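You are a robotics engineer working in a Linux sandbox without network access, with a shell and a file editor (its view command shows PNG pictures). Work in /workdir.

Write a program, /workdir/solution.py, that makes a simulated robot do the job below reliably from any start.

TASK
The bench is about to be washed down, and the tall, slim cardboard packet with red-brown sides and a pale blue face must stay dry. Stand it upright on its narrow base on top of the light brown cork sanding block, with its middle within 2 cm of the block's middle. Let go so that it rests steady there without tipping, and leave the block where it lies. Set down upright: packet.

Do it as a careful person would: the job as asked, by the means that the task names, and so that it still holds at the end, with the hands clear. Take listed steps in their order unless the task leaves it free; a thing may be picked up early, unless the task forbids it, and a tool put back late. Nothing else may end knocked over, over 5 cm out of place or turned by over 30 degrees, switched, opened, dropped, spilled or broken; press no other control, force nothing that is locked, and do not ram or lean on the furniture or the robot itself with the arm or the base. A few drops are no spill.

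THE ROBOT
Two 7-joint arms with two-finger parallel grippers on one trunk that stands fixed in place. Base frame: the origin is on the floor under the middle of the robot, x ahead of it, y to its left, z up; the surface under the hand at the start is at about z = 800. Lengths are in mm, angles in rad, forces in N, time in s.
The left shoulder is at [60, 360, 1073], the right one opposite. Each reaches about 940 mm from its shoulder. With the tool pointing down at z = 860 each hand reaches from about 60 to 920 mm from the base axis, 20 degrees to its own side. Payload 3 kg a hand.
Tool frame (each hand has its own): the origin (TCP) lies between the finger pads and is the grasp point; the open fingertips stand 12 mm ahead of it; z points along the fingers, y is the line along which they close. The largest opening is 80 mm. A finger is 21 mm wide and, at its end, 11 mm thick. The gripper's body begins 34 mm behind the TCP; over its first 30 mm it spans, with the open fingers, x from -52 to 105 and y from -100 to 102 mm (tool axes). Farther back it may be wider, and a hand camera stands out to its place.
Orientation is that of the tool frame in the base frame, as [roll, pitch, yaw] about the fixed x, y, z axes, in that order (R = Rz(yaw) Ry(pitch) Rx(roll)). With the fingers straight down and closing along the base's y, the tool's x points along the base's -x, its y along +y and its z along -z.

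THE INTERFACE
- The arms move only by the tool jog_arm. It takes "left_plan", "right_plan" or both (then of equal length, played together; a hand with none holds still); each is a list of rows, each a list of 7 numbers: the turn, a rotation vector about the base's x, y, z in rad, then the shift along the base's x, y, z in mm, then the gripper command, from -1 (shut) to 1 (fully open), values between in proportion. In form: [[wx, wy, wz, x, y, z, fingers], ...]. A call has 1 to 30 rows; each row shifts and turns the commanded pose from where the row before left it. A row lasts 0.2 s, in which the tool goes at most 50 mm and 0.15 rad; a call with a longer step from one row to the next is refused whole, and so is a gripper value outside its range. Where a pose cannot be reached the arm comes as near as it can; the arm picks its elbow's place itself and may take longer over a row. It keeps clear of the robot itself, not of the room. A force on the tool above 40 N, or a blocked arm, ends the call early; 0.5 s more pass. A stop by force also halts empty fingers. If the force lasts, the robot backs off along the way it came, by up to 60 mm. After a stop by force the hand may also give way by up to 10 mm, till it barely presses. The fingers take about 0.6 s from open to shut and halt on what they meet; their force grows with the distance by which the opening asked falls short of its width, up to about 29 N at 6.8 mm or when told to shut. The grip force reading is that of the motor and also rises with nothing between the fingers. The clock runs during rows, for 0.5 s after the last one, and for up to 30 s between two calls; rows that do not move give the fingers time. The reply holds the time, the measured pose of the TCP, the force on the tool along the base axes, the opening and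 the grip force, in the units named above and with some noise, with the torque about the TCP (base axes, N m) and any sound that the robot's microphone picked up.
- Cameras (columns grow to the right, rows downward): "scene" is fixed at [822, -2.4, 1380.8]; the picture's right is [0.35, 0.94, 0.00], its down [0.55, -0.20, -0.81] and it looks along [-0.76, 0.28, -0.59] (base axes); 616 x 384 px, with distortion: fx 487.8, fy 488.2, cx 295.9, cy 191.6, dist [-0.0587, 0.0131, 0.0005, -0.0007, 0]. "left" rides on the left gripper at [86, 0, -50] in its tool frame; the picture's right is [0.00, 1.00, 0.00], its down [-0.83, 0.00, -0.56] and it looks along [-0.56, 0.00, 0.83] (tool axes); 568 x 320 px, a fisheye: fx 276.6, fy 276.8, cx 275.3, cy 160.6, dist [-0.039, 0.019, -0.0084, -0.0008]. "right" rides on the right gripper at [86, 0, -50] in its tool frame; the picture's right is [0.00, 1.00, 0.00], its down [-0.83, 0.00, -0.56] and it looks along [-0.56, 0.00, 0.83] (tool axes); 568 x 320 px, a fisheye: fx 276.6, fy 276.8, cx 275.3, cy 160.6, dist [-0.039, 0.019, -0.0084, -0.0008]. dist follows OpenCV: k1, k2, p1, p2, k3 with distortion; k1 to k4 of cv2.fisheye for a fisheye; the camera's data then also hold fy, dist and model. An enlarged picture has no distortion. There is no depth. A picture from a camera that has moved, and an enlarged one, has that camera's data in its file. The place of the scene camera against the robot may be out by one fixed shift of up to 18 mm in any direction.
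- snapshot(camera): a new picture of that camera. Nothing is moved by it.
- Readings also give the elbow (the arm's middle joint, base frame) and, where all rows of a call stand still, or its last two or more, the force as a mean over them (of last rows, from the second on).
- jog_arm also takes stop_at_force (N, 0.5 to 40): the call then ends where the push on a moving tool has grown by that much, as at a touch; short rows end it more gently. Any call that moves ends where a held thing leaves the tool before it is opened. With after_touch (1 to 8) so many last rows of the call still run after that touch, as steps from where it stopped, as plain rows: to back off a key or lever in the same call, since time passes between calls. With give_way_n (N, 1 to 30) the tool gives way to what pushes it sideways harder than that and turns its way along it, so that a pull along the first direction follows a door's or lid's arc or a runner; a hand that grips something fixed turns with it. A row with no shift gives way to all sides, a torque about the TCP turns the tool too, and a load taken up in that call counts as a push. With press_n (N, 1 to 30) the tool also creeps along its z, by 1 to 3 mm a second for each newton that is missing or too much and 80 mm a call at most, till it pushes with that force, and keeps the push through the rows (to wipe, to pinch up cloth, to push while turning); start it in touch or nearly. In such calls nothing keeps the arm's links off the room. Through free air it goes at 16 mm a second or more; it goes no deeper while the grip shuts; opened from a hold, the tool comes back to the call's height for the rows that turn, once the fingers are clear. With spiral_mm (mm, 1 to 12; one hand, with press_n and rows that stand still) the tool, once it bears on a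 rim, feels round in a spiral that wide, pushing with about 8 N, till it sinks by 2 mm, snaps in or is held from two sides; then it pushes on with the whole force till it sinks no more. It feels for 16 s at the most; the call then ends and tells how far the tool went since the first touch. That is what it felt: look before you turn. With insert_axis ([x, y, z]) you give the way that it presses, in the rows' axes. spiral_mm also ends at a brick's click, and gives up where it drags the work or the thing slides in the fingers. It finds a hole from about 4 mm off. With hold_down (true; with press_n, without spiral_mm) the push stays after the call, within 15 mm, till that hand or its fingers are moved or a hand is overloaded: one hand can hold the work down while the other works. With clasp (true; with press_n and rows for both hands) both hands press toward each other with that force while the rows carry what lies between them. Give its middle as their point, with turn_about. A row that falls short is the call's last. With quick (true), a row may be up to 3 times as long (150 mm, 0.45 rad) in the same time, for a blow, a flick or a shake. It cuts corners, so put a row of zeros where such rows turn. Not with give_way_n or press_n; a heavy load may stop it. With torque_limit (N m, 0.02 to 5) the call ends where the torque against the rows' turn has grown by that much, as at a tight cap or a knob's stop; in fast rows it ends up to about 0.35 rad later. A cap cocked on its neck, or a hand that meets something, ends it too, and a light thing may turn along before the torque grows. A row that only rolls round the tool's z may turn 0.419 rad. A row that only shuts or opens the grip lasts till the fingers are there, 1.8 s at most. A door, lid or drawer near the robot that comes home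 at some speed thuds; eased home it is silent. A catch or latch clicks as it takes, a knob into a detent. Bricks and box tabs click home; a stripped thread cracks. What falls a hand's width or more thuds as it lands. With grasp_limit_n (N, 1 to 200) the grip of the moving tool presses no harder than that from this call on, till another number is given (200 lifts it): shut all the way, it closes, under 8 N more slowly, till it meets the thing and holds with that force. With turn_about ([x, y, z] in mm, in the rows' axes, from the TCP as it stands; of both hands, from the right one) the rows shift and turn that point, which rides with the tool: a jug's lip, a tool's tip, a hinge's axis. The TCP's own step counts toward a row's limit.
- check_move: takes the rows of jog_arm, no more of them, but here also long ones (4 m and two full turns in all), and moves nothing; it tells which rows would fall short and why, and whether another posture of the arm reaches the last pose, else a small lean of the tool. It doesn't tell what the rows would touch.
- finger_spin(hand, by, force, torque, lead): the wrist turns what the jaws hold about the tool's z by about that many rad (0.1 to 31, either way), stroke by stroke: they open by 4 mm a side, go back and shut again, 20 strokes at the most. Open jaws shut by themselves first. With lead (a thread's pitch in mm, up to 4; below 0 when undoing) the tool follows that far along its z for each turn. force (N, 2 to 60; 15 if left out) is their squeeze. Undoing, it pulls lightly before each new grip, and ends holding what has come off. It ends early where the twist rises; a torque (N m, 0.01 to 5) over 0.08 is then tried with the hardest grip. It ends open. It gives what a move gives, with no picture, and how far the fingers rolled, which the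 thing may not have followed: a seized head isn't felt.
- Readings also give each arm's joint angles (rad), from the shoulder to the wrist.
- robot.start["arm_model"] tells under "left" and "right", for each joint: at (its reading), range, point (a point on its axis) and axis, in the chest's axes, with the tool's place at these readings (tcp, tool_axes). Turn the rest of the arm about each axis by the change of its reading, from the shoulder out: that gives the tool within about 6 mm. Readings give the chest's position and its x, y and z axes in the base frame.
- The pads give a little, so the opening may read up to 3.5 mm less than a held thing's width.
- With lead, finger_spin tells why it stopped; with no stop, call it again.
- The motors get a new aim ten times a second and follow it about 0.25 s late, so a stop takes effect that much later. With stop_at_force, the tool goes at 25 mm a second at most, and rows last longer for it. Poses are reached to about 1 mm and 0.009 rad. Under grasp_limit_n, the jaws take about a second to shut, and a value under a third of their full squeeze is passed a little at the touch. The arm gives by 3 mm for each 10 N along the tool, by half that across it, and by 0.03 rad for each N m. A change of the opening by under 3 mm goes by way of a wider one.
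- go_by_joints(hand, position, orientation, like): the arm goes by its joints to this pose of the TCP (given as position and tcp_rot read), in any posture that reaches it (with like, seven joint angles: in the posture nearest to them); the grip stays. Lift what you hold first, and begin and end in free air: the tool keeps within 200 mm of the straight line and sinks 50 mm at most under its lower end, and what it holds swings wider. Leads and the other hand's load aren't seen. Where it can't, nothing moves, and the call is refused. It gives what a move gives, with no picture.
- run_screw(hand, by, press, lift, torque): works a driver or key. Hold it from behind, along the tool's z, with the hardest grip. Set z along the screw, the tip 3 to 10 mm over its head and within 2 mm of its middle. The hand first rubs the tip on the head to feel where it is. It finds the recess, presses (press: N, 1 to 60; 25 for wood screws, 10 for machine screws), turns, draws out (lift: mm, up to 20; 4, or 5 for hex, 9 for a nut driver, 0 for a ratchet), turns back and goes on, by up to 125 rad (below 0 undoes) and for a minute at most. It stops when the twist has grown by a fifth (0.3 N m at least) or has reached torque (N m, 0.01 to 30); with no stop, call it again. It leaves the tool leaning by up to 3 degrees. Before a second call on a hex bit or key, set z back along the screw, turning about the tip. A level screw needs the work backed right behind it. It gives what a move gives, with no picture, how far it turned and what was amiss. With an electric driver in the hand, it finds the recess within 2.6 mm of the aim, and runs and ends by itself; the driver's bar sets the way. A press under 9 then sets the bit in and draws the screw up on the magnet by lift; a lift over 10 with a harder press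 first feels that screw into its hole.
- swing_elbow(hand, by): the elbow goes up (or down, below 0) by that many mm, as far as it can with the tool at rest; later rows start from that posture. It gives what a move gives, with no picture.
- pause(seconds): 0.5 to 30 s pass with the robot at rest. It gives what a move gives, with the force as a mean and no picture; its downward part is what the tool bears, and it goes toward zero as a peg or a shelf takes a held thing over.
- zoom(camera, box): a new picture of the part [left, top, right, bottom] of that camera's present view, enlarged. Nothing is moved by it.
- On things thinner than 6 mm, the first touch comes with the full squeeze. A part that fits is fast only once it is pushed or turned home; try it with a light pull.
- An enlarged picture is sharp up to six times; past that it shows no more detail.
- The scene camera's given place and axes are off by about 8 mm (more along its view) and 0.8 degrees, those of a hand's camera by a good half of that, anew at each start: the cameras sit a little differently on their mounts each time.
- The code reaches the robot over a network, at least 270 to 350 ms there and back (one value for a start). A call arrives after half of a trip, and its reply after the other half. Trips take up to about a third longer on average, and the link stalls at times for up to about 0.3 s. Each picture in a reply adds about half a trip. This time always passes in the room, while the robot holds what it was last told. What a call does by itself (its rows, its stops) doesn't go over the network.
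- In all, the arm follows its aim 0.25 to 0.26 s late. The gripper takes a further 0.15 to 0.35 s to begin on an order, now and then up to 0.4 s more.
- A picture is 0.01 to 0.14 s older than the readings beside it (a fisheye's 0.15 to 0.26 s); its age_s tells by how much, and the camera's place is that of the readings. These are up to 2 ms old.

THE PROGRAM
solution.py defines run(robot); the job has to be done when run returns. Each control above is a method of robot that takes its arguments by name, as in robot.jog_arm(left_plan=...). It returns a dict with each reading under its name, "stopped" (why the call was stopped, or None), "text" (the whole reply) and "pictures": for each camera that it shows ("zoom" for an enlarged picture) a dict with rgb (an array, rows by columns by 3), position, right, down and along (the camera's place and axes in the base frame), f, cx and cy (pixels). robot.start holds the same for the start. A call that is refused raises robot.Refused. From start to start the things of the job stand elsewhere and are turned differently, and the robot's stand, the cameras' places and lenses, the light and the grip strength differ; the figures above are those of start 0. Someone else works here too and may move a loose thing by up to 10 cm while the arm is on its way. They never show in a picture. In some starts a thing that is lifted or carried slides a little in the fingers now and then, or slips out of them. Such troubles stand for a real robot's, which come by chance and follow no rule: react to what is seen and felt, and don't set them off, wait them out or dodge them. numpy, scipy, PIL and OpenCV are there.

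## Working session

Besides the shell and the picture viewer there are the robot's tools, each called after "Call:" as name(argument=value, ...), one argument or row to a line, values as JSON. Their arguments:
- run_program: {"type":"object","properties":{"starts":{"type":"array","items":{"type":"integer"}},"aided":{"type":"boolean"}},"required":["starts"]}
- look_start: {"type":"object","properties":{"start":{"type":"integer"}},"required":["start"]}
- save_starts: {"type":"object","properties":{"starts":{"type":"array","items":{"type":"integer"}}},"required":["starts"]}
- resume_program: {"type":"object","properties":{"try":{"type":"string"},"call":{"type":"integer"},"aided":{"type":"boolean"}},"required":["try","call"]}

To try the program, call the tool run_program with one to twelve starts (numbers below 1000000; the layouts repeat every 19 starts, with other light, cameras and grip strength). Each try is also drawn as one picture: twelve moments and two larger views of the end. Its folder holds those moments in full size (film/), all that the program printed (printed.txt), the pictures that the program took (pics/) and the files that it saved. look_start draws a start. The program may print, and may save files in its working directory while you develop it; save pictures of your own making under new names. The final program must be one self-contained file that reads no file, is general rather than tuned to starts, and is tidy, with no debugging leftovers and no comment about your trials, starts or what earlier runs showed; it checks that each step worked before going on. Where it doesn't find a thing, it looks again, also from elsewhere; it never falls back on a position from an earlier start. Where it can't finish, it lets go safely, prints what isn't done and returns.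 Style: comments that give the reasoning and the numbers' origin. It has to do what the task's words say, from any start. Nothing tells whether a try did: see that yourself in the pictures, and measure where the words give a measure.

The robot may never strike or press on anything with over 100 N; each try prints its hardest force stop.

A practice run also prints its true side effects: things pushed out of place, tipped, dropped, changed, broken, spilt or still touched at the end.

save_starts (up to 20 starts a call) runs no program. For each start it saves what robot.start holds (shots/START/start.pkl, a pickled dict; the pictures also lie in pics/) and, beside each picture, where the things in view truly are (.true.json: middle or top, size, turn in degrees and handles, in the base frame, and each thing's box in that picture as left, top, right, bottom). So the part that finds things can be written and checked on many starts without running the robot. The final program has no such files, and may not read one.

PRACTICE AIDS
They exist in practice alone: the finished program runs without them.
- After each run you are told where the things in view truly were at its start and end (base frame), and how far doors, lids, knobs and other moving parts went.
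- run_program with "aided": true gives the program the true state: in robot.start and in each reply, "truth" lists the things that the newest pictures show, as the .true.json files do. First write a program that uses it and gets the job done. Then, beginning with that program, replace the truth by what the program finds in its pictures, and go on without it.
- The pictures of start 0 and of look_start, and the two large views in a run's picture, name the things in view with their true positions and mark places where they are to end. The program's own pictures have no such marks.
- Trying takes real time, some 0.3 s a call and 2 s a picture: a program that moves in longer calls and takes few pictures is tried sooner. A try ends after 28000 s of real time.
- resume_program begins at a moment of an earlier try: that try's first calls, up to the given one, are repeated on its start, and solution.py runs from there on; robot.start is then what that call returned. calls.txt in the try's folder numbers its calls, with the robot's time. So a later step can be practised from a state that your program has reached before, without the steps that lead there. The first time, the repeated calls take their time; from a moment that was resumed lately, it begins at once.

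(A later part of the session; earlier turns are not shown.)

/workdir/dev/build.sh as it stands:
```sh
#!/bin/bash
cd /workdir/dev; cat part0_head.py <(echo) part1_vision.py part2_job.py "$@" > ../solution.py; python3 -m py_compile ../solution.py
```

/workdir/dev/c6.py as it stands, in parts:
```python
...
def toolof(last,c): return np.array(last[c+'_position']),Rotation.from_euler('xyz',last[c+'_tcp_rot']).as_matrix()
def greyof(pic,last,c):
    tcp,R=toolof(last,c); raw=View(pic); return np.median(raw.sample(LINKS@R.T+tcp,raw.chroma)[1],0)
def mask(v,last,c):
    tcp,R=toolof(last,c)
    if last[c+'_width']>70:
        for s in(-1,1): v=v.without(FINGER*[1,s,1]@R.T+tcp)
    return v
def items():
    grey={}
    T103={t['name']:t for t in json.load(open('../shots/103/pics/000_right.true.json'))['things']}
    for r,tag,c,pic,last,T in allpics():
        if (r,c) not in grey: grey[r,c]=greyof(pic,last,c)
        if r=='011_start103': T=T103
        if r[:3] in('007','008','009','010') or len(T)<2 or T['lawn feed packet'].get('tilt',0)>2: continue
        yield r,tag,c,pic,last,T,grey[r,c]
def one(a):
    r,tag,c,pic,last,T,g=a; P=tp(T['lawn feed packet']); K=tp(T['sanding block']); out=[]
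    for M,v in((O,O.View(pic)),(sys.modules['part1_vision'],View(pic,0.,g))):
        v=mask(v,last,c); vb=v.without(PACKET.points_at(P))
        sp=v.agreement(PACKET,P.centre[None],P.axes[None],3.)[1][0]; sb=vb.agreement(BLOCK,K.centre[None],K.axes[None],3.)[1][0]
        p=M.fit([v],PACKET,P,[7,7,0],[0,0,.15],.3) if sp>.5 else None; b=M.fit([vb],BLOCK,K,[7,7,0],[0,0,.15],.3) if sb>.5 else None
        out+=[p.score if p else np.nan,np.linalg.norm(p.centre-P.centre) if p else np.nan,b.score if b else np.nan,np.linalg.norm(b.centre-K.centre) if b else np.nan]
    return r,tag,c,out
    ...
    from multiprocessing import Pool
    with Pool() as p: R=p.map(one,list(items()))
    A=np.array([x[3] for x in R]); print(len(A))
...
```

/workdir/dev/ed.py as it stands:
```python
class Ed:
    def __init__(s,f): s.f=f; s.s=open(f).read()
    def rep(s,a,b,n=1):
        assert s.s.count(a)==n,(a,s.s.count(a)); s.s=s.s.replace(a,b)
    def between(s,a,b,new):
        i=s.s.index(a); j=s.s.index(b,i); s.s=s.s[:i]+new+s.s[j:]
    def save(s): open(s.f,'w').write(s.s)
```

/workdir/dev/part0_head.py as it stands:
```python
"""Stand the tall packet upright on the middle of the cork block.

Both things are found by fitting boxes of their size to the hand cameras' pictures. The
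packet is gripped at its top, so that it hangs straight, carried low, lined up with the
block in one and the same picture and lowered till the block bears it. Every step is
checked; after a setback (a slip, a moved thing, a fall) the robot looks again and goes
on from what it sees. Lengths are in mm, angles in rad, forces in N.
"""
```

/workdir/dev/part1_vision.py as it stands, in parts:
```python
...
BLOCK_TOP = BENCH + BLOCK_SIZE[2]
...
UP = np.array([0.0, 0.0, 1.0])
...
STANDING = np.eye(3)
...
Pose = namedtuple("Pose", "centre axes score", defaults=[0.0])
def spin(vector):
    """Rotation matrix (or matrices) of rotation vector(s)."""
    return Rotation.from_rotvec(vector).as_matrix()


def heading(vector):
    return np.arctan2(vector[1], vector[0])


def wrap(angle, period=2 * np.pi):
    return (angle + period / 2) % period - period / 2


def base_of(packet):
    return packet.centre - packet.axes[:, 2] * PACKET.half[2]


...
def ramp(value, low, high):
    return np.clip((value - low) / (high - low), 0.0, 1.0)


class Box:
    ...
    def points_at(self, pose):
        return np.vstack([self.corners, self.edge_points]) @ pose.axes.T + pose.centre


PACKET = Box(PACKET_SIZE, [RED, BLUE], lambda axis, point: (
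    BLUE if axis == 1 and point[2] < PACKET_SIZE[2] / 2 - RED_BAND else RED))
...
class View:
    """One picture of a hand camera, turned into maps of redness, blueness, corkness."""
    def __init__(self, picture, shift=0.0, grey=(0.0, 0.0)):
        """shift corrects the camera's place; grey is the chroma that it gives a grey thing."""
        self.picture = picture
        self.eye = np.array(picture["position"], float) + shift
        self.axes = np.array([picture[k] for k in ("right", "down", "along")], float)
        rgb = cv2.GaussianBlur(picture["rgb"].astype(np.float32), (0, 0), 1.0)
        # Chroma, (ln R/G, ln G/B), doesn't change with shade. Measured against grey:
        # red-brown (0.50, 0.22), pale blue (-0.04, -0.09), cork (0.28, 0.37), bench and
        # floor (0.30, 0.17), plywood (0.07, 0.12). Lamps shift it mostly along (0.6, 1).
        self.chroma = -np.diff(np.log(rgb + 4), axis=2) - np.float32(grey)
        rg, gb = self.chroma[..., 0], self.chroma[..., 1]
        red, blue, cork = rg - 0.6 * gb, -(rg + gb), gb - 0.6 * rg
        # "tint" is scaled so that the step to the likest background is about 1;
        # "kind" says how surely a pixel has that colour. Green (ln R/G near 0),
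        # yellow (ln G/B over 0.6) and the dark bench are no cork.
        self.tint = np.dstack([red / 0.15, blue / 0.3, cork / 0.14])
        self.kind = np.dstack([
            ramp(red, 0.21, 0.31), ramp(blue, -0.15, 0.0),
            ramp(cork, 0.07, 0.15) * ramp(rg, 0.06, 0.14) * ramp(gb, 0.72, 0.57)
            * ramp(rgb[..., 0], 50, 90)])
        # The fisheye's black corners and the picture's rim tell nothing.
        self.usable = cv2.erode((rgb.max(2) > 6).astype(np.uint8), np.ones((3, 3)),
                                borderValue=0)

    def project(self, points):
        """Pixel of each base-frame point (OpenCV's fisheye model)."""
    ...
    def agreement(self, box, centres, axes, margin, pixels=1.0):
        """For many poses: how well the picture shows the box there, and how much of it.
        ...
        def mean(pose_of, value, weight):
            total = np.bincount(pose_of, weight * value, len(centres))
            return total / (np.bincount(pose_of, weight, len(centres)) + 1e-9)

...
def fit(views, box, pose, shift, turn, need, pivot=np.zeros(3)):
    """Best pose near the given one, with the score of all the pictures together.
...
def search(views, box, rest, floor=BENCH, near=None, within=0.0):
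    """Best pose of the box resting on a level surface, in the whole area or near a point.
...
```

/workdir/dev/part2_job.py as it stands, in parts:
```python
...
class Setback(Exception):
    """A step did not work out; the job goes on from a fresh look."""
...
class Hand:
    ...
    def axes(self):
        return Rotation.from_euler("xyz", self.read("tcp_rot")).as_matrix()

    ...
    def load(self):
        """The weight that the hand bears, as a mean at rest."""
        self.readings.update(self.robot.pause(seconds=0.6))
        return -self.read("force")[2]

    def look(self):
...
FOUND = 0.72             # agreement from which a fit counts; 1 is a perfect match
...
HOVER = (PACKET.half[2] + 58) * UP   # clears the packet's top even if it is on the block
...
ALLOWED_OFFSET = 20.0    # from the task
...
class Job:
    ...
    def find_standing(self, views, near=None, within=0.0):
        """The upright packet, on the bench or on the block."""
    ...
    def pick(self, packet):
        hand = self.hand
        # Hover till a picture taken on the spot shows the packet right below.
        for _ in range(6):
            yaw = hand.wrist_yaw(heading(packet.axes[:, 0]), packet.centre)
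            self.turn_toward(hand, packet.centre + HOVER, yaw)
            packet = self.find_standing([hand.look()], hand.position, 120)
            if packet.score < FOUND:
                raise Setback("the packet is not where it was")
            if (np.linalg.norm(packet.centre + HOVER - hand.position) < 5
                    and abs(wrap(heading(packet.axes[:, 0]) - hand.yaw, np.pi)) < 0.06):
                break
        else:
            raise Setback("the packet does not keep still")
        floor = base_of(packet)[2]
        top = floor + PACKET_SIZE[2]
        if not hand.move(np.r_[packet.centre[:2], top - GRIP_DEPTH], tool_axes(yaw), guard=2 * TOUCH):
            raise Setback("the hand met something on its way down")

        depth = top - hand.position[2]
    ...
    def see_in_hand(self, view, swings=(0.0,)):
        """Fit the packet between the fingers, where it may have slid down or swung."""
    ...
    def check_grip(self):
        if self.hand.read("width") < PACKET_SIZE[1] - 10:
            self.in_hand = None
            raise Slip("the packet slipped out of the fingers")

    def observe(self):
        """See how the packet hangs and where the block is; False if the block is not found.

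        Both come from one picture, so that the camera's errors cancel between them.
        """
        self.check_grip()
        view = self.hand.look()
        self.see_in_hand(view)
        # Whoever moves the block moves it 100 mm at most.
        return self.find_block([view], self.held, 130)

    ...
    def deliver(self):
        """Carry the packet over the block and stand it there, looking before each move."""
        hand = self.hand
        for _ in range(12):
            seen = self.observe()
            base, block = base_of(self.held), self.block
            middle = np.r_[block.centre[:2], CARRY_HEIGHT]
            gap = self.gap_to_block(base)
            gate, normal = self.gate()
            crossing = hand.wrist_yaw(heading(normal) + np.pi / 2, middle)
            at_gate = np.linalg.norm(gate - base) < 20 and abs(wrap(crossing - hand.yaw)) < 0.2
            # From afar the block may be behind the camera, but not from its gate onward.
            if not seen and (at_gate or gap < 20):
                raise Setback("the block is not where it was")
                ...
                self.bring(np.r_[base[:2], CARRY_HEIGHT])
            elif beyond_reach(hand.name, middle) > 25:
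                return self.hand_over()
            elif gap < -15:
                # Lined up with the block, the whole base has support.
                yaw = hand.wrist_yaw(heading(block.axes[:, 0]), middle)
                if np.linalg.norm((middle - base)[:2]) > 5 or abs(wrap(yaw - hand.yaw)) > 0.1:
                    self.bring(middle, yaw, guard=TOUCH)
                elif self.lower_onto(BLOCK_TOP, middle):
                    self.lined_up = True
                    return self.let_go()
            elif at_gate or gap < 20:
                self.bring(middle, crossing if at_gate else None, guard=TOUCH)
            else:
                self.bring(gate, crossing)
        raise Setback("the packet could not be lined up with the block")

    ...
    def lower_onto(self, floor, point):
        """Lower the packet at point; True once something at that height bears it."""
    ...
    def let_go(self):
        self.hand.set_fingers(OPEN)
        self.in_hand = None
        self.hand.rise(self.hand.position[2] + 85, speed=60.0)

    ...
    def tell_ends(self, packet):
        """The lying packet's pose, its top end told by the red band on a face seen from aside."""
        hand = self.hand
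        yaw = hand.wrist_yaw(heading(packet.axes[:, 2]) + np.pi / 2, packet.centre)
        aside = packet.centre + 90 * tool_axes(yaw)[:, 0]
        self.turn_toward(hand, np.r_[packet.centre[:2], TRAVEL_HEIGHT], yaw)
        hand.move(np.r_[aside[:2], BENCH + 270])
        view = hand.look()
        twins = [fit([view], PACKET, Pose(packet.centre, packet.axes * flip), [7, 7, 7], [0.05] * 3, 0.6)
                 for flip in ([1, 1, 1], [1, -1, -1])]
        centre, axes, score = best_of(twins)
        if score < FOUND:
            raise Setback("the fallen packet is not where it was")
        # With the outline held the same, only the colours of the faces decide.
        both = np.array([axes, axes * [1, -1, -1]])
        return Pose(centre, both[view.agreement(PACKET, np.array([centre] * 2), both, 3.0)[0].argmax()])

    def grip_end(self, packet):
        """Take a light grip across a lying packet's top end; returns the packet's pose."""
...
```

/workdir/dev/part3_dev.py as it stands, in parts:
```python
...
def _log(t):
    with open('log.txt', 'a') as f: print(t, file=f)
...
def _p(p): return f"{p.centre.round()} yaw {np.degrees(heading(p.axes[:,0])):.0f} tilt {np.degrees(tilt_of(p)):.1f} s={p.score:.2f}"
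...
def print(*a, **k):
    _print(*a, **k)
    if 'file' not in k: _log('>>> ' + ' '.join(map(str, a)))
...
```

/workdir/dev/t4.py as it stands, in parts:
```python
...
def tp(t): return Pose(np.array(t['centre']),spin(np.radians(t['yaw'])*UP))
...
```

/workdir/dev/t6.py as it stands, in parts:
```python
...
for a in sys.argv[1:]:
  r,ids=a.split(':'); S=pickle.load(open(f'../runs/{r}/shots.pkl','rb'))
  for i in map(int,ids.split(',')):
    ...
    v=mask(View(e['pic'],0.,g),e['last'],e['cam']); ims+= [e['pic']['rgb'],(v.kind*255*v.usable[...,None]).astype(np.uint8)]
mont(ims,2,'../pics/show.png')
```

View /workdir/pics/show.png

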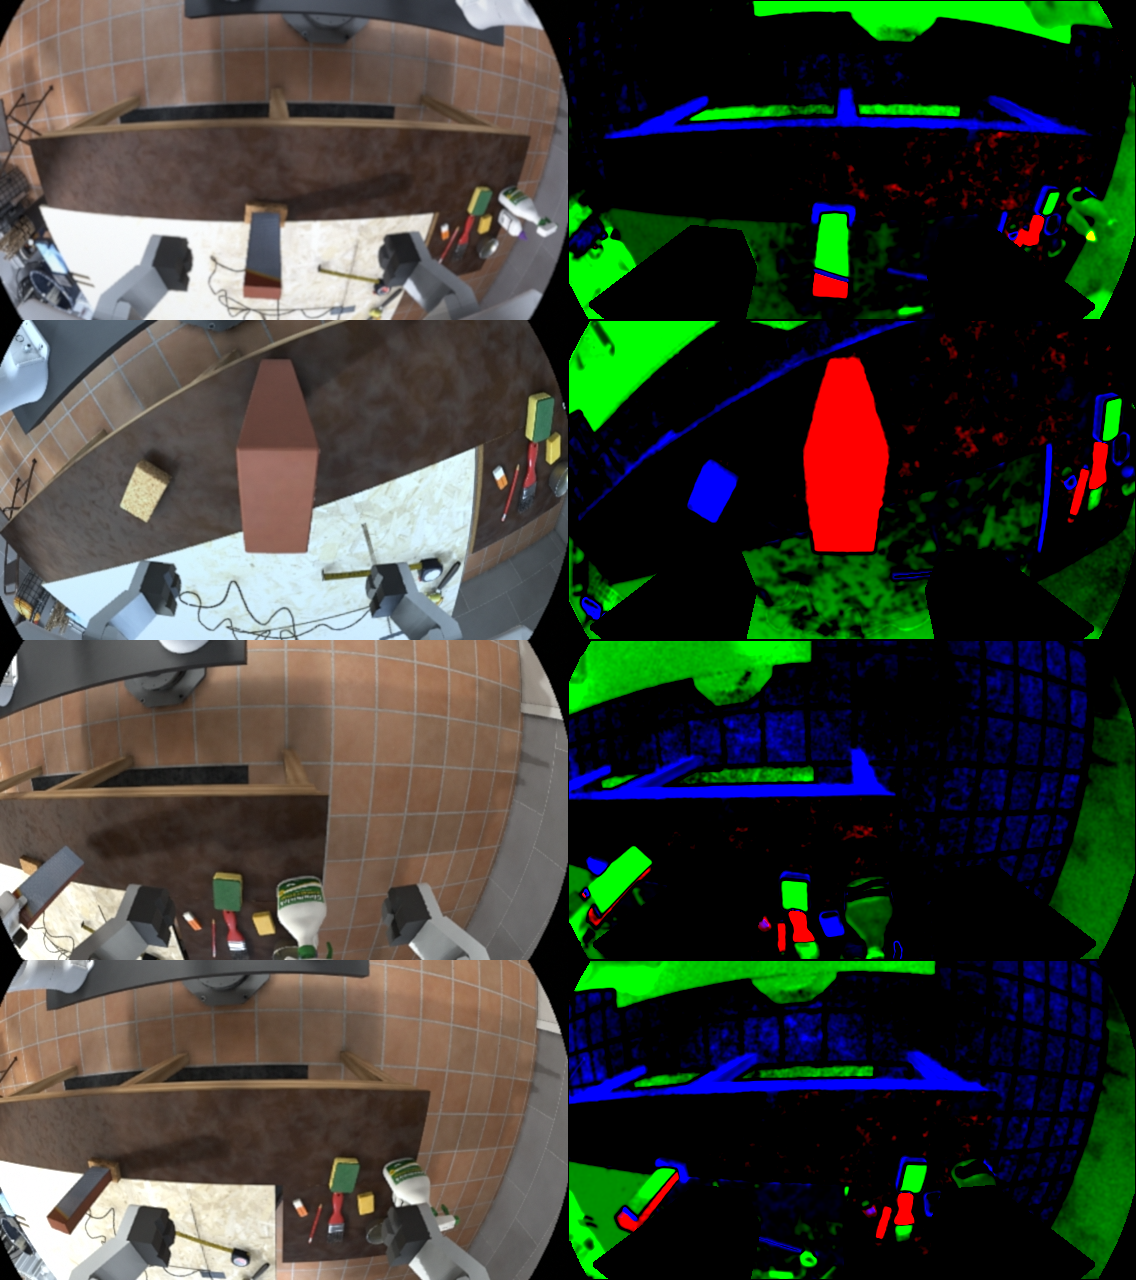

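```bash
cd /workdir/dev; python3 - <<'E'
import pickle,numpy as np
rows=pickle.load(open('chroma.pkl','rb'))
B=np.array([r[6][2] for r in rows]); print('blue G',np.nanpercentile(B,[0,5,50,90,95,99,100]).round())
for i in np.argsort(-np.nan_to_num(B))[:8]: print(rows[i][:3],rows[i][6].round(2))
P=np.array([r[4] for r in rows]); P=P[P[:,0]<.1]; print('ply G',np.percentile(P[:,2],[0,5,25,50,90,100]).round())
for lo,hi in((0,170),(170,200),(200,230),(230,256)):
    L=np.array([r[4][:2]-r[3][:2] for r in rows if r[4][0]<.1 and lo<=r[4][2]<hi]); print(lo,hi,len(L),np.percentile(-L.sum(1),[5,50,95]).round(2))
E
```

```text
blue G [ 59.  75.  99. 164. 183. 209. 250.]
('003_start7', 'over', 'right') [-1.0000e-02 -1.0000e-02  2.4986e+02]
('005_start4', '23:look', 'right') [-1.0000e-02 -2.0000e-02  2.2243e+02]
('005_start4', '25:look', 'right') [-4.0000e-02 -8.0000e-02  2.1851e+02]
('006_start4', '12:survey', 'right') [-5.0000e-02 -9.0000e-02  2.0882e+02]
('005_start4', '49:look', 'right') [-5.0000e-02 -9.0000e-02  2.0587e+02]
('005_start4', '31:look', 'right') [-4.0000e-02 -8.0000e-02  2.0321e+02]
('004_start0', 'over', 'right') [-6.000e-02 -6.000e-02  1.998e+02]
('005_start4', '38:look', 'right') [-4.0000e-02 -8.0000e-02  1.9585e+02]
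ply G [ 81. 114. 175. 196. 221. 254.]
0 170 193 [-0.24 -0.18 -0.06]
170 200 322 [-0.21 -0.18 -0.13]
200 230 367 [-0.2  -0.17 -0.11]
230 256 27 [-0.17 -0.13 -0.07]
```

```bash
cd /workdir/dev; cat > c7.py <<'E'
from c6 import *
r,i=sys.argv[1].split(':'); S=pickle.load(open(f'../runs/{r}/shots.pkl','rb')); e=S[int(i)]
f=next(x for x in S if x['cam']==e['cam']); g=greyof(f['pic'],f['last'],f['cam'])
v=mask(View(e['pic'],0.,g),e['last'],e['cam']); P=tp(e['T']['lawn feed packet'])
p=fit([v],PACKET,P,[7,7,0],[0,0,.15],.3); print(P.centre,p.centre,p.score,v.eye)
for m in(1,2,3,4): print(m,v.agreement(PACKET,p.centre[None],p.axes[None],3.,m))
px=v.project(PACKET.points_at(p)); lo=px.min(0).astype(int)-15; hi=px.max(0).astype(int)+15
ims=[]
for im in(e['pic']['rgb'],(v.kind*255).astype(np.uint8),np.repeat(np.clip(v.tint[...,1:2]*100+128,0,255).astype(np.uint8),3,2)):
    im=cv2.resize(im,None,fx=6,fy=6,interpolation=cv2.INTER_NEAREST)
    for u in px: cv2.circle(im,tuple(((u+.5)*6).astype(int)),2,(255,255,0),-1)
    ims.append(im[lo[1]*6:hi[1]*6,lo[0]*6:hi[0]*6])
cv2.imwrite('../pics/show.png',np.hstack(ims)[:,:,::-1])
E
python3 c7.py 006_start35:66
```

```text
[ 695. -291.  961.] [ 683.60735756 -280.89116823  961.        ] 0.7072489931282481 [ 264.9 -257.8 1436.6]
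1 (array([0.61555344]), array([1.]))
2 (array([0.6470001]), array([1.]))
3 (array([0.70724899]), array([1.]))
4 (array([0.78992439]), array([1.]))
```

View /workdir/pics/show.png

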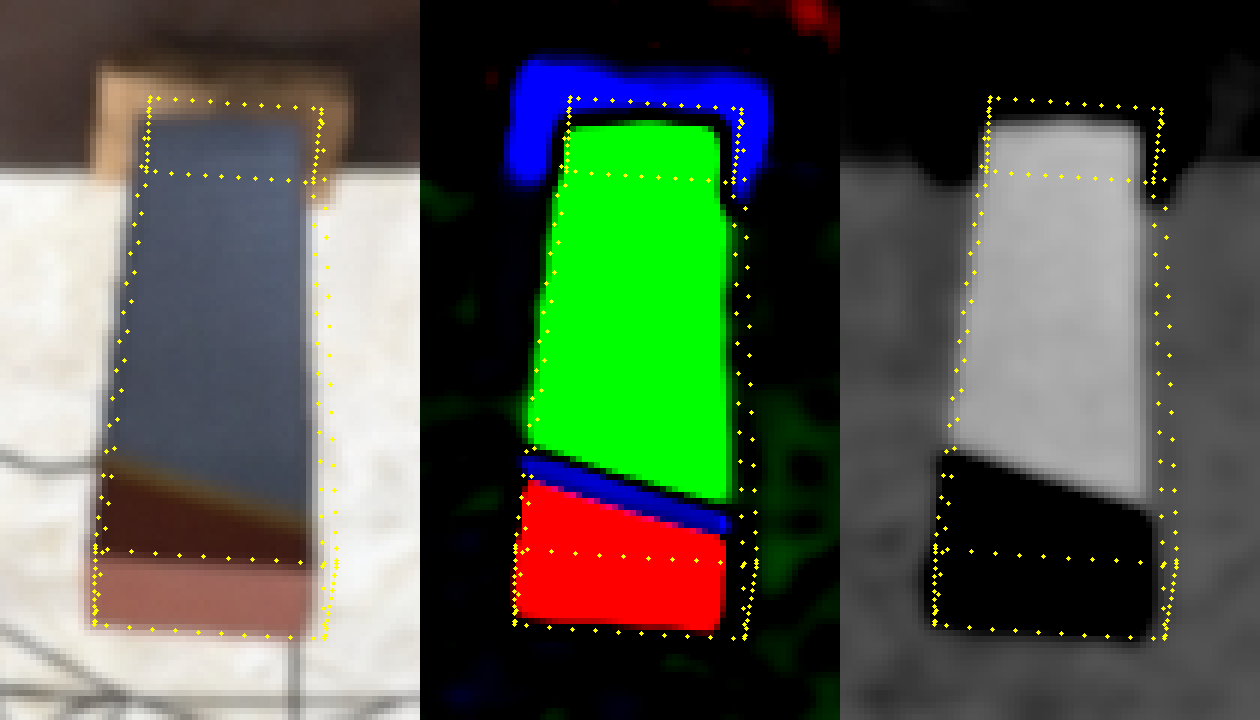

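```bash
cd /workdir/dev; cp part1_vision.py old1b.py; python3 - <<'E'
from ed import Ed
e=Ed('part1_vision.py')
e.rep('''        rgb = cv2.GaussianBlur(picture["rgb"].astype(np.float32), (0, 0), 1.0)
''','''        # Smoothed as logarithms, so that bright wood doesn't bleed into a dark outline.
        rgb = picture["rgb"].astype(np.float32)
        log = cv2.GaussianBlur(np.log(rgb + 4), (0, 0), 1.0)
''')
e.rep("-np.diff(np.log(rgb + 4), axis=2)","-np.diff(log, axis=2)")
e.rep("ramp(rgb[..., 0], 50, 90)","ramp(np.exp(log[..., 0]), 54, 94)")
e.rep('''cv2.erode((rgb.max(2) > 6).astype(np.uint8), np.ones((3, 3)),
                                borderValue=0)''','''cv2.erode((log.max(2) > np.log(10)).astype(np.uint8), np.ones((3, 3)),
                                borderValue=0)''')
e.save()
e=Ed('c6.py'); e.rep("O.View(pic))","O.View(pic,0.,g))"); e.rep("list(items())","list(items())[::2]"); e.save()
E
python3 c7.py 006_start35:66; time python3 c6.py
```

```text
[ 695. -291.  961.] [ 683.88742702 -283.38155961  961.        ] 0.82145346038019 [ 264.9 -257.8 1436.6]
1 (array([0.61840854]), array([1.]))
2 (array([0.69542392]), array([1.]))
3 (array([0.82145346]), array([1.]))
4 (array([0.88277698]), array([1.]))
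374
oldP [0.64 0.71 0.78 0.9  0.95 0.99 1.  ]
oldPerr [ 0.42  0.73  1.29  3.21  4.39 11.07 19.3 ]
oldB [0.6  0.75 0.8  0.88 0.93 0.98 0.98]
oldBerr [ 0.3   1.29  2.01  4.39  6.45 14.57 39.94]
newP [0.63 0.74 0.8  0.9  0.95 0.99 1.  ]
newPerr [ 0.25  0.68  1.27  3.08  4.46 11.02 19.  ]
newB [0.61 0.75 0.81 0.88 0.93 0.98 0.98]
newBerr [ 0.45  0.83  2.07  4.36  6.44 15.21 33.54]
('005_start16', '26:look', 'left') [0.64 3.32  nan  nan 0.63 4.34  nan  nan]
('006_start35', '102:survey', 'right') [ 0.71  1.44  0.9   4.7   0.73 14.85  0.9   5.23]
('006_start35', '112:survey', 'right') [ 0.72 12.71  0.9   4.92  0.74 12.63  0.91  5.66]
('006_start35', '120:survey', 'right') [ 0.72 12.65  0.9   5.08  0.74 12.56  0.91  7.03]
('006_start35', '128:survey', 'right') [ 0.74 12.12  0.93  4.37  0.74 11.77  0.93  4.61]
('006_start35', '92:survey', 'right') [ 0.72 14.76  0.93  4.47  0.74 14.58  0.93  5.06]
('004_start13', 'lifted', 'right') [0.73 3.83  nan  nan 0.74 2.37  nan  nan]
('shot524', 'start', 'left') [ 0.73  2.88  0.92 10.47  0.74  3.2   0.92 12.62]

('006_start35', '138:pick', 'right') [0.83 5.54 0.6  9.99 0.83 5.57 0.61 8.42]
('006_start35', '140:pick', 'right') [0.99 3.07 0.68 6.93 0.99 3.   0.69 7.04]
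('006_start16', '25:pick', 'right') [ 0.97  4.55  0.75 12.95  0.97  4.45  0.74 12.4 ]
('006_start16', '105:survey', 'left') [ 0.78 14.76  0.75 10.52  0.78 14.42  0.75 10.99]
('006_start35', '110:lower_onto', 'right') [ 0.97  3.74  0.78  9.32  0.97  3.7   0.76 13.65]
('shot535', 'start', 'left') [  nan   nan  0.77 13.22   nan   nan  0.77 13.32]
('006_start16', '75:pick', 'right') [ 0.91  6.32  0.78 15.03  0.92  6.49  0.77 14.74]
('006_start16', '67:pick', 'right') [0.9  6.11 0.84 5.28 0.9  6.08 0.78 5.83]

('011_start103', '1:survey', 'right') [0.91 3.92 0.98 4.56 0.9  2.53 0.98 3.85]
real	3m20.812s
user	5m42.558s
sys	0m6.620s
```

```bash
cd /workdir/dev; ./build.sh part3_dev.py
```

```text
(no output)
```

Call:
run_program(
  starts=[103,111,112,113,114,115,116,117,118,119],
)

```text
start 103: the program ran to its end; ended at 118 s after 54 calls; force stops 0; side effects: none; picture: runs/014_start103/film.png
truly, at the start (base frame, mm): lawn feed packet middle [351.0, 92.0, 931.0], turned -24.0 degrees; sanding block middle [415.0, -193.0, 815.0], turned 119.0 degrees
truly, at the end (base frame, mm): lawn feed packet middle [416.0, -194.0, 961.0], turned 119.0 degrees; sanding block middle [415.0, -193.0, 815.0], turned 119.0 degrees
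truly, parts that move: spray bottle trigger turns from 0 (shut) to 20 (open) degrees: -0 at the start, -0 to -0 on the way, -0 at the end
Setback: the packet does not keep still.
Done: the packet stands on the block, 1 mm from its middle.

start 111: the program ran to its end; ended at 165 s after 66 calls; force stops 0; side effects: none; picture: runs/014_start111/film.png
truly, at the start (base frame, mm): lawn feed packet middle [542.0, 221.0, 931.0], turned -130.0 degrees; sanding block middle [693.0, -290.0, 815.0], turned -98.0 degrees
truly, at the end (base frame, mm): lawn feed packet middle [693.0, -292.0, 961.0], turned -98.0 degrees; sanding block middle [693.0, -290.0, 815.0], turned -98.0 degrees
truly, parts that move: measuring tape hook slides from 0 (shut) to 50 (open) mm: 50 at the start, 50 to 50 on the way, 50 at the end; measuring tape slides from 0 (shut) to 50 (open) mm: 50 at the start, 50 to 50 on the way, 50 at the end; spray bottle trigger turns from 0 (shut) to 20 (open) degrees: -0 at the start, -0 to -0 on the way, -0 at the end
Done: the packet stands on the block, 4 mm from its middle.

start 112: the program ran to its end; ended at 86 s after 36 calls; force stops 0; side effects: none; picture: runs/014_start112/film.png
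truly, at the start (base frame, mm): lawn feed packet middle [452.0, -23.0, 931.0], turned 82.0 degrees; sanding block middle [408.0, -183.0, 815.0], turned -88.0 degrees; measuring tape hook middle [720.0, -9.0, 817.0], slid to 50.0 (shut 0.0, open 50.0); measuring tape middle [745.0, 49.0, 817.0], slid to 50.0 (shut 0.0, open 50.0); measuring tape middle [763.0, 96.0, 817.0], slid to 50.0 (shut 0.0, open 50.0)
truly, at the end (base frame, mm): lawn feed packet middle [409.0, -187.0, 961.0], turned 92.0 degrees; sanding block middle [408.0, -183.0, 815.0], turned -88.0 degrees
truly, parts that move: measuring tape hook slides from 0 (shut) to 50 (open) mm: 50 at the start, 50 to 50 on the way, 50 at the end; measuring tape slides from 0 (shut) to 50 (open) mm: 50 at the start, 50 to 50 on the way, 50 at the end; spray bottle trigger turns from 0 (shut) to 20 (open) degrees: -0 at the start, -0 to -0 on the way, -0 at the end
Done: the packet stands on the block, 2 mm from its middle.

start 113: the program ran to its end; ended at 121 s after 51 calls; force stops 0; side effects: none; picture: runs/014_start113/film.png
truly, at the start (base frame, mm): lawn feed packet middle [365.0, 294.0, 931.0], turned 17.0 degrees; sanding block middle [433.0, -182.0, 815.0], turned 53.0 degrees; measuring tape hook middle [770.0, 41.0, 817.0], slid to 50.0 (shut 0.0, open 50.0); eraser middle [670.0, 475.0, 806.0], turned -155.0 degrees; twisted wire middle [950.0, -145.0, 840.0]; measuring tape middle [795.0, 99.0, 817.0], slid to 50.0 (shut 0.0, open 50.0); measuring tape middle [831.0, 192.0, 817.0], slid to 50.0 (shut 0.0, open 50.0); measuring tape middle [849.0, 239.0, 817.0], slid to 44.0 (shut 0.0, open 50.0); measuring tape middle [813.0, 146.0, 817.0], slid to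 50.0 (shut 0.0, open 50.0); sponge middle [550.0, 590.0, 816.0]; pencil middle [745.0, 525.0, 804.0], turned 172.0 degrees
truly, at the end (base frame, mm): lawn feed packet middle [434.0, -184.0, 961.0], turned 53.0 degrees; sanding block middle [433.0, -182.0, 815.0], turned 53.0 degrees
truly, parts that move: measuring tape hook slides from 0 (shut) to 50 (open) mm: 50 at the start, 50 to 50 on the way, 50 at the end; measuring tape slides from 0 (shut) to 50 (open) mm: 50 at the start, 44 to 50 on the way, 50 at the end; spray bottle trigger turns from 0 (shut) to 20 (open) degrees: -0 at the start, -0 to -0 on the way, -0 at the end
Setback: the packet slipped out of the fingers.
Done: the packet stands on the block, 1 mm from its middle.

start 114: the program ran to its end; ended at 70 s after 30 calls; force stops 0; side effects: none; picture: runs/014_start114/film.png
truly, at the start (base frame, mm): lawn feed packet middle [292.0, 183.0, 931.0], turned -139.0 degrees; sanding block middle [374.0, 83.0, 815.0], turned 179.0 degrees; measuring tape hook middle [720.0, 41.0, 817.0], slid to 50.0 (shut 0.0, open 50.0); measuring tape middle [745.0, 99.0, 817.0], slid to 50.0 (shut 0.0, open 50.0); measuring tape middle [763.0, 146.0, 817.0], slid to 50.0 (shut 0.0, open 50.0); spray bottle trigger middle [614.0, 801.0, 1025.0], turned to -0.0 degrees (shut 0.0, open 20.0); twisted wire middle [900.0, -145.0, 840.0]; sponge middle [629.0, 590.0, 816.0]; measuring tape middle [781.0, 192.0, 817.0], slid to 50.0 (shut 0.0, open 50.0); eraser middle [749.0, 475.0, 806.0], turned -155.0 degrees; spray bottle middle [620.0, 765.0, 935.0], turned -80.0 degrees
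truly, at the end (base frame, mm): lawn feed packet middle [374.0, 83.0, 961.0], turned 178.0 degrees; sanding block middle [374.0, 83.0, 815.0], turned 179.0 degrees
truly, parts that move: measuring tape hook slides from 0 (shut) to 50 (open) mm: 50 at the start, 50 to 50 on the way, 50 at the end; measuring tape slides from 0 (shut) to 50 (open) mm: 50 at the start, 50 to 50 on the way, 50 at the end; spray bottle trigger turns from 0 (shut) to 20 (open) degrees: -0 at the start, -0 to -0 on the way, -0 at the end
Done: the packet stands on the block, 6 mm from its middle.

start 115: the program ran to its end; ended at 70 s after 32 calls; force stops 0; side effects: none; picture: runs/014_start115/film.png
truly, at the start (base frame, mm): lawn feed packet middle [315.0, 25.0, 931.0], turned -156.0 degrees; sanding block middle [409.0, -225.0, 815.0], turned 19.0 degrees; measuring tape hook middle [720.0, 41.0, 817.0], slid to 50.0 (shut 0.0, open 50.0); measuring tape middle [745.0, 99.0, 817.0], slid to 50.0 (shut 0.0, open 50.0); measuring tape middle [763.0, 146.0, 817.0], slid to 50.0 (shut 0.0, open 50.0); measuring tape middle [781.0, 193.0, 817.0], slid to 50.0 (shut 0.0, open 50.0); measuring tape middle [799.0, 239.0, 817.0], slid to 44.0 (shut 0.0, open 50.0)
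truly, at the end (base frame, mm): lawn feed packet middle [408.0, -225.0, 961.0], turned -162.0 degrees; sanding block middle [409.0, -225.0, 815.0], turned 19.0 degrees
truly, parts that move: measuring tape hook slides from 0 (shut) to 50 (open) mm: 50 at the start, 50 to 50 on the way, 50 at the end; measuring tape slides from 0 (shut) to 50 (open) mm: 50 at the start, 44 to 50 on the way, 44 at the end; spray bottle trigger turns from 0 (shut) to 20 (open) degrees: -0 at the start, -0 to -0 on the way, -0 at the end
Done: the packet stands on the block, 5 mm from its middle.

start 116: the program ran to its end; ended at 81 s after 37 calls; force stops 0; side effects: none; picture: runs/014_start116/film.png
truly, at the start (base frame, mm): lawn feed packet middle [298.0, -49.0, 931.0], turned -85.0 degrees; sanding block middle [468.0, -311.0, 815.0], turned 68.0 degrees; measuring tape hook middle [720.0, -59.0, 817.0], slid to 50.0 (shut 0.0, open 50.0); measuring tape middle [745.0, -1.0, 817.0], slid to 50.0 (shut 0.0, open 50.0)
truly, at the end (base frame, mm): lawn feed packet middle [468.0, -313.0, 961.0], turned -112.0 degrees; sanding block middle [468.0, -311.0, 815.0], turned 68.0 degrees
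truly, parts that move: measuring tape hook slides from 0 (shut) to 50 (open) mm: 50 at the start, 50 to 50 on the way, 50 at the end; measuring tape slides from 0 (shut) to 50 (open) mm: 50 at the start, 50 to 50 on the way, 50 at the end; spray bottle trigger turns from 0 (shut) to 20 (open) degrees: -0 at the start, -0 to -0 on the way, -0 at the end
Done: the packet stands on the block, 2 mm from its middle.

start 117: the program ran to its end; ended at 97 s after 42 calls; force stops 0; side effects: none; picture: runs/014_start117/film.png
truly, at the start (base frame, mm): lawn feed packet middle [415.0, 90.0, 931.0], turned -90.0 degrees; sanding block middle [448.0, -260.0, 815.0], turned -94.0 degrees; measuring tape middle [763.0, 96.0, 817.0], slid to 50.0 (shut 0.0, open 50.0); measuring tape middle [781.0, 142.0, 817.0], slid to 50.0 (shut 0.0, open 50.0); measuring tape middle [745.0, 49.0, 817.0], slid to 50.0 (shut 0.0, open 50.0); measuring tape middle [799.0, 189.0, 817.0], slid to 44.0 (shut 0.0, open 50.0); measuring tape hook middle [720.0, -9.0, 817.0], slid to 50.0 (shut 0.0, open 50.0); tape measure middle [842.0, 226.0, 817.0], turned -111.0 degrees; tape release button middle [869.0, 203.0, 817.0], slid to -0.0 (shut 0.0, open 3.0); seam roller middle [949.0, 280.0, 812.0], turned 148.0 degrees; eraser middle [681.0, 425.0, 806.0], turned -155.0 degrees; tape strip middle [990.0, 100.0, 800.0], turned -176.0 degrees; roller wheel middle [1012.0, 241.0, 816.0], turned to -0.2 degrees (shut 0.0, open 360.0)
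truly, at the end (base frame, mm): lawn feed packet middle [449.0, -262.0, 961.0], turned -95.0 degrees; sanding block middle [448.0, -260.0, 815.0], turned -94.0 degrees
truly, parts that move: measuring tape slides from 0 (shut) to 50 (open) mm: 50 at the start, 44 to 50 on the way, 50 at the end; measuring tape hook slides from 0 (shut) to 50 (open) mm: 50 at the start, 50 to 50 on the way, 50 at the end; tape release button slides from 0 (shut) to 3 (open) mm: -0 at the start, -0 to -0 on the way, -0 at the end; roller wheel turns from 0 (shut) to 360 (open) degrees: -0.2 at the start, -0.2 to -0.2 on the way, -0.2 at the end; spray bottle trigger turns from 0 (shut) to 20 (open) degrees: -0 at the start, -0 to -0 on the way, -0 at the end
Done: the packet stands on the block, 2 mm from its middle.

start 118: the program ran to its end; ended at 74 s after 30 calls; force stops 0; side effects: none; picture: runs/014_start118/film.png
truly, at the start (base frame, mm): lawn feed packet middle [517.0, 143.0, 931.0], turned 71.0 degrees; sanding block middle [396.0, -67.0, 815.0], turned 156.0 degrees; measuring tape hook middle [720.0, -9.0, 817.0], slid to 50.0 (shut 0.0, open 50.0); twisted wire middle [900.0, -195.0, 840.0]; measuring tape middle [745.0, 49.0, 817.0], slid to 50.0 (shut 0.0, open 50.0); measuring tape middle [763.0, 96.0, 817.0], slid to 50.0 (shut 0.0, open 50.0); eraser middle [623.0, 425.0, 806.0], turned -155.0 degrees; measuring tape middle [781.0, 142.0, 817.0], slid to 50.0 (shut 0.0, open 50.0)
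truly, at the end (base frame, mm): lawn feed packet middle [394.0, -68.0, 961.0], turned -25.0 degrees; sanding block middle [396.0, -67.0, 815.0], turned 156.0 degrees
truly, parts that move: measuring tape hook slides from 0 (shut) to 50 (open) mm: 50 at the start, 50 to 50 on the way, 50 at the end; measuring tape slides from 0 (shut) to 50 (open) mm: 50 at the start, 44 to 50 on the way, 50 at the end; tape release button slides from 0 (shut) to 3 (open) mm: -0 at the start, -0 to -0 on the way, -0 at the end
Done: the packet stands on the block, 5 mm from its middle.

start 119: the program ran to its end; ended at 88 s after 38 calls; force stops 0; side effects: none; picture: runs/014_start119/film.png
truly, at the start (base frame, mm): lawn feed packet middle [316.0, 153.0, 931.0], turned 149.0 degrees; sanding block middle [379.0, -40.0, 815.0], turned -101.0 degrees; measuring tape hook middle [670.0, -59.0, 817.0], slid to 50.0 (shut 0.0, open 50.0); measuring tape middle [695.0, -1.0, 817.0], slid to 50.0 (shut 0.0, open 50.0); measuring tape middle [713.0, 46.0, 817.0], slid to 50.0 (shut 0.0, open 50.0); sponge middle [550.0, 459.0, 816.0]; eraser middle [670.0, 344.0, 806.0], turned -155.0 degrees; spray bottle trigger middle [533.0, 670.0, 1025.0], turned to -0.0 degrees (shut 0.0, open 20.0); measuring tape middle [731.0, 93.0, 817.0], slid to 50.0 (shut 0.0, open 50.0); measuring tape middle [749.0, 139.0, 817.0], slid to 44.0 (shut 0.0, open 50.0); spray bottle middle [540.0, 633.0, 935.0], turned -80.0 degrees
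truly, at the end (base frame, mm): lawn feed packet middle [380.0, -42.0, 961.0], turned -101.0 degrees; sanding block middle [379.0, -40.0, 815.0], turned -101.0 degrees
truly, parts that move: measuring tape hook slides from 0 (shut) to 50 (open) mm: 50 at the start, 50 to 50 on the way, 50 at the end; measuring tape slides from 0 (shut) to 50 (open) mm: 50 at the start, 44 to 50 on the way, 50 at the end; spray bottle trigger turns from 0 (shut) to 20 (open) degrees: -0 at the start, -0 to -0 on the way, -0 at the end
Done: the packet stands on the block, 4 mm from its middle.
```

```bash
cd /workdir/dev; cat lg.sh; head -60 ../runs/014_start103/log.txt | cut -c1-170
```

```text
#!/bin/bash
grep -v "^  snap" /workdir/runs/$1/log.txt | sed -e 's/ B \[.*//' -e 's/row [0-9]* ([a-z]* hand): the force on the tool changed by as.*  P/GUARD P/' -e 's/ shift .*//' | cut -c1-${2:-170}
2.9 survey/post/turn_toward l [339.0, 259.3, 1369.6] F[0.0, -0.5, 0.8] w79.9   
5.6 survey/post/turn_toward r [340.0, -259.6, 1368.2] F[1.2, -1.0, 0.9] w79.7   
  snap0 left survey
  snap1 right survey
    find_standing: [345.  93. 931.] yaw 154 tilt 0.0 s=0.92 (0.9s)
    find_block: True [ 411. -193.  815.] yaw 119 tilt 0.0 s=0.97 (0.8s)
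11.6 employ/post/turn_toward l [341.0, 562.6, 1299.8] F[-0.5, 0.1, -0.3] w79.9   
15.2 pick/turn_toward r [345.3, 92.0, 1122.2] F[0.1, 0.0, 0.1] w79.7   
  snap2 right pick
    find_standing: [351.  91. 931.] yaw 152 tilt 0.0 s=0.95 (0.3s)
17.8 pick/turn_toward r [351.7, 92.0, 1118.5] F[-0.1, -0.4, -0.2] w79.7   
  snap3 right pick
    find_standing: [354.  92. 931.] yaw 158 tilt 0.0 s=0.88 (0.4s)
20.4 pick/turn_toward r [353.8, 92.2, 1120.4] F[-0.1, -0.6, 0.5] w79.7   
  snap4 right pick
    find_standing: [352.  90. 931.] yaw 152 tilt 0.0 s=0.92 (0.4s)
22.9 pick/turn_toward r [351.2, 90.5, 1120.4] F[0.0, -0.2, -0.7] w79.7   
  snap5 right pick
    find_standing: [354.  92. 931.] yaw 157 tilt 0.0 s=0.89 (0.4s)
25.6 pick/turn_toward r [354.1, 92.3, 1119.3] F[0.1, 0.5, -0.3] w79.7   
  snap6 right pick
    find_standing: [351.  91. 931.] yaw 151 tilt 0.0 s=0.96 (0.7s)
28.4 pick/turn_toward r [351.4, 90.5, 1120.5] F[-0.8, -0.4, 0.0] w79.7   
  snap7 right pick
    find_standing: [354.  91. 931.] yaw 155 tilt 0.0 s=0.90 (0.4s)
>>> Setback: the packet does not keep still.
31.7 recover/rise r [350.9, 91.0, 1170.4] F[0.0, 0.3, 0.5] w79.7   
33.0 recover/set_fingers r [350.9, 91.0, 1170.4] F[0.0, 0.4, -0.3] w79.7   
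36.6 survey/post/turn_toward r [341.0, -260.8, 1369.3] F[-0.6, 0.0, 0.1] w79.7   
39.7 survey/post/turn_toward l [339.2, 259.7, 1370.2] F[-0.1, -0.1, 0.4] w79.9   
  snap8 left survey
  snap9 right survey
    find_standing: [345.  93. 931.] yaw 155 tilt 0.0 s=0.92 (0.7s)
    find_block: True [ 411. -192.  815.] yaw 118 tilt 0.0 s=0.97 (0.4s)
45.0 employ/post/turn_toward l [339.4, 559.6, 1300.1] F[0.4, 0.2, -0.6] w79.9   
48.6 pick/turn_toward r [344.2, 92.5, 1119.4] F[0.5, 0.1, 0.3] w79.7   
  snap10 right pick
    find_standing: [352.  90. 931.] yaw 152 tilt 0.0 s=0.90 (0.4s)
51.2 pick/turn_toward r [352.6, 90.7, 1120.6] F[0.4, -0.4, 0.0] w79.7   
  snap11 right pick
    find_standing: [353.  90. 931.] yaw 154 tilt 0.0 s=0.90 (0.4s)
57.2 pick r [352.5, 90.9, 1034.0] F[0.0, 0.2, -0.1] w79.7   
  snap12 right pick
    see_in_hand: rel [ -1.7  -0.3 110. ] base [352.  92. 793.] tilt 1.2 shift [0. 0. 0.] (1.2s)
61.4 pick/set_fingers r [352.4, 90.7, 1034.1] F[-0.7, -0.5, -0.4] w39.9   
  snap13 right pick
    see_in_hand: rel [ -2.    1.3 109.2] base [353.  93. 794.] tilt 1.3 shift [0. 0. 0.] (1.2s)
65.4 pick r [352.7, 90.9, 1079.5] F[0.3, -0.3, -5.3] w39.9   
  snap14 right deliver/observe
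    see_in_hand: rel [ -2.2  -0.2 103.3] base [353.  91. 845.] tilt 1.2 shift [ 0.  -0.6 -6.3] (1.1s)
    find_block: True [ 415. -195.  815.] yaw 119 tilt 0.0 s=0.95 (0.3s)
71.8 deliver/bring r [360.5, -99.3, 1080.6] F[0.0, -0.4, -4.7] w39.9   
  snap15 right deliver/observe
    see_in_hand: rel [-3.100e+00 -1.000e-01  1.023e+02] base [362. -99. 847.] tilt 0.7 shift [ 0.  -0.6 -6.3] (1.1s)
    find_block: True [ 418. -193.  815.] yaw 118 tilt 0.0 s=0.97 (0.3s)
79.6 deliver/bring r [416.3, -194.3, 1078.7] F[0.2, 0.0, -3.7] w39.9   
  snap16 right deliver/observe
    see_in_hand: rel [ -4.6   0.8 103.8] base [ 419. -191.  844.] tilt 0.7 shift [ 0.  -0.6 -6.3] (0.7s)
    find_block: True [ 418. -192.  815.] yaw 118 tilt 0.0 s=0.98 (0.3s)
87.2 deliver/bring r [421.2, -194.9, 1080.8] F[0.4, -1.2, -4.7] w39.9   
```

```bash
cd /workdir/dev; cat > c8.py <<'E'
from c6 import *
def hov():
    for a in items():
        r,tag,c,pic,last,T,g=a; P=tp(T['lawn feed packet']); tcp=np.array(last[c+'_position'])
        if last[c+'_width']>70 and np.linalg.norm(tcp-P.centre-[0,0,189])<20: yield a
    T={t['name']:t for t in json.load(open('../shots/103/pics/000_right.true.json'))['things']}
    S=pickle.load(open('../runs/014_start103/shots.pkl','rb')); g=greyof(S[1]['pic'],S[1]['last'],'right')
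    for i in(2,3,4,5,6,7,10,11): yield '014_103',str(i),'right',S[i]['pic'],S[i]['last'],T,g
def one(a):
    r,tag,c,pic,last,T,g=a; P=tp(T['lawn feed packet']); v=mask(View(pic,0.,g),last,c); tcp,R=toolof(last,c)
    p=search([v],PACKET,STANDING,P.centre[2]-131,tcp,120)
    q=fit([v],PACKET,p,[4,4,6],[0,0,.06],.7); s=fit([v],PACKET,p,[4,4,6],[.012,.012,.06],.7)
    out=[]
    for x in(p,q,s):
        top=x.centre+x.axes[:,2]*131; d=(top-P.centre-[0,0,131])@R
        out+=[np.degrees(wrap(heading(x.axes[:,0])-heading(P.axes[:,0]),np.pi)),d[0],d[1],d[2],x.score]
    return r,tag,out
if __name__=='__main__':
    from multiprocessing import Pool
    H=[a for a in hov() if a[0]!='011_start103']
    with Pool() as p: R=p.map(one,H)
    A=np.array([x[2] for x in R]); print(len(A))
    for k in range(3): print('rms',np.sqrt((A[:,5*k:5*k+4]**2).mean(0)).round(1),'max',np.abs(A[:,5*k:5*k+4]).max(0).round(1),'score',np.percentile(A[:,5*k+4],[0,10,50]).round(2))
    print(A[-8:,[0,5,10]].round(1).T)
E
time python3 c8.py
```

```text
117
rms [1.7 4.  3.2 0. ] max [ 4.7 11.7  6.6  0. ] score [0.8  0.88 0.95]
rms [0.8 4.5 3.2 6.3] max [ 2.4 12.4  6.6 13.9] score [0.87 0.95 0.97]
rms [0.6 4.7 3.2 6.5] max [ 1.2 11.8  7.5 14.2] score [0.88 0.95 0.98]
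[[-4.1  2.  -4.4  1.4 -4.7 -0.8 -3.5 -2.5]
 [-1.8 -1.7 -1.6 -1.5 -1.8 -1.6 -1.8 -1.5]
 [-1.  -1.  -1.  -1.1 -1.1 -1.1 -1.  -1.1]]
real	1m37.969s
user	2m31.586s
sys	0m3.102s
```

```bash
cd /workdir/dev; python3 - <<'E'
from ed import Ed
e=Ed('part2_job.py')
e.rep('''            packet = self.find_standing([hand.look()], hand.position, 120)
            if packet.score < FOUND:
                raise Setback("the packet is not where it was")
            if (np.linalg.norm(packet.centre + HOVER - hand.position) < 5
                    and abs(wrap(heading(packet.axes[:, 0]) - hand.yaw, np.pi)) < 0.06):
''','''            view = hand.look()
            rough = self.find_standing([view], hand.position, 120)
            # From so near, the error of the camera's height changes the packet's apparent
            # size. It is left free for the fit, or the heading would have to make up for it.
            centre, axes, score = fit([view], PACKET, rough, [4, 4, 6], [0, 0, 0.06], need=0.7)
            if score < FOUND:
                raise Setback("the packet is not where it was")
            packet = Pose(np.r_[centre[:2], rough.centre[2]], axes)
            if (np.linalg.norm(packet.centre + HOVER - hand.position) < 5
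                    and abs(wrap(heading(axes[:, 0]) - hand.yaw, np.pi)) < 0.08):
''')
e.rep('''                elif self.lower_onto(BLOCK_TOP, middle):
                    self.lined_up = True
                    return self.let_go()
''','''                elif self.lower_onto(BLOCK_TOP, middle):
                    # The picture taken on touching down tells whether the block has stayed.
                    offset = np.linalg.norm((base_of(self.held) - self.block.centre)[:2])
                    self.lined_up = offset < ALLOWED_OFFSET / 2
                    if self.lined_up:
                        return self.let_go()
''')
e.rep('''                self.check_grip()
                self.see_in_hand(hand.look())
                if abs(base_of''','''                self.observe()
                if abs(base_of''')
e.save()
E
cat > part5_moved.py <<'E'

# ---- development: pretend that things were moved, by falsifying the beliefs
_rng = np.random.default_rng(int(abs(time.time()*1000)) % 100000)
_n = dict(pick=0, deliver=0)
def _shifted(p):
    a = _rng.uniform(0, 6.28); d = _rng.uniform(50, 100)
    return Pose(p.centre + d*np.array([np.cos(a), np.sin(a), 0]), spin(_rng.uniform(-.6, .6)*UP) @ p.axes, p.score)
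_pick, _deliver = Job.pick, Job.deliver
def pick(self, packet):
    _n['pick'] += 1
    if _n['pick'] == 1: packet = _shifted(packet); _log(f'### false packet {_p(packet)}')
    return _pick(self, packet)
def deliver(self):
    _n['deliver'] += 1
    if _n['deliver'] == 1: self.block = _shifted(self.block); _log(f'### false block {_p(self.block)}')
    return _deliver(self)
Job.pick, Job.deliver = pick, deliver
E
./build.sh part3_dev.py part5_moved.py
```

```text
(no output)
```

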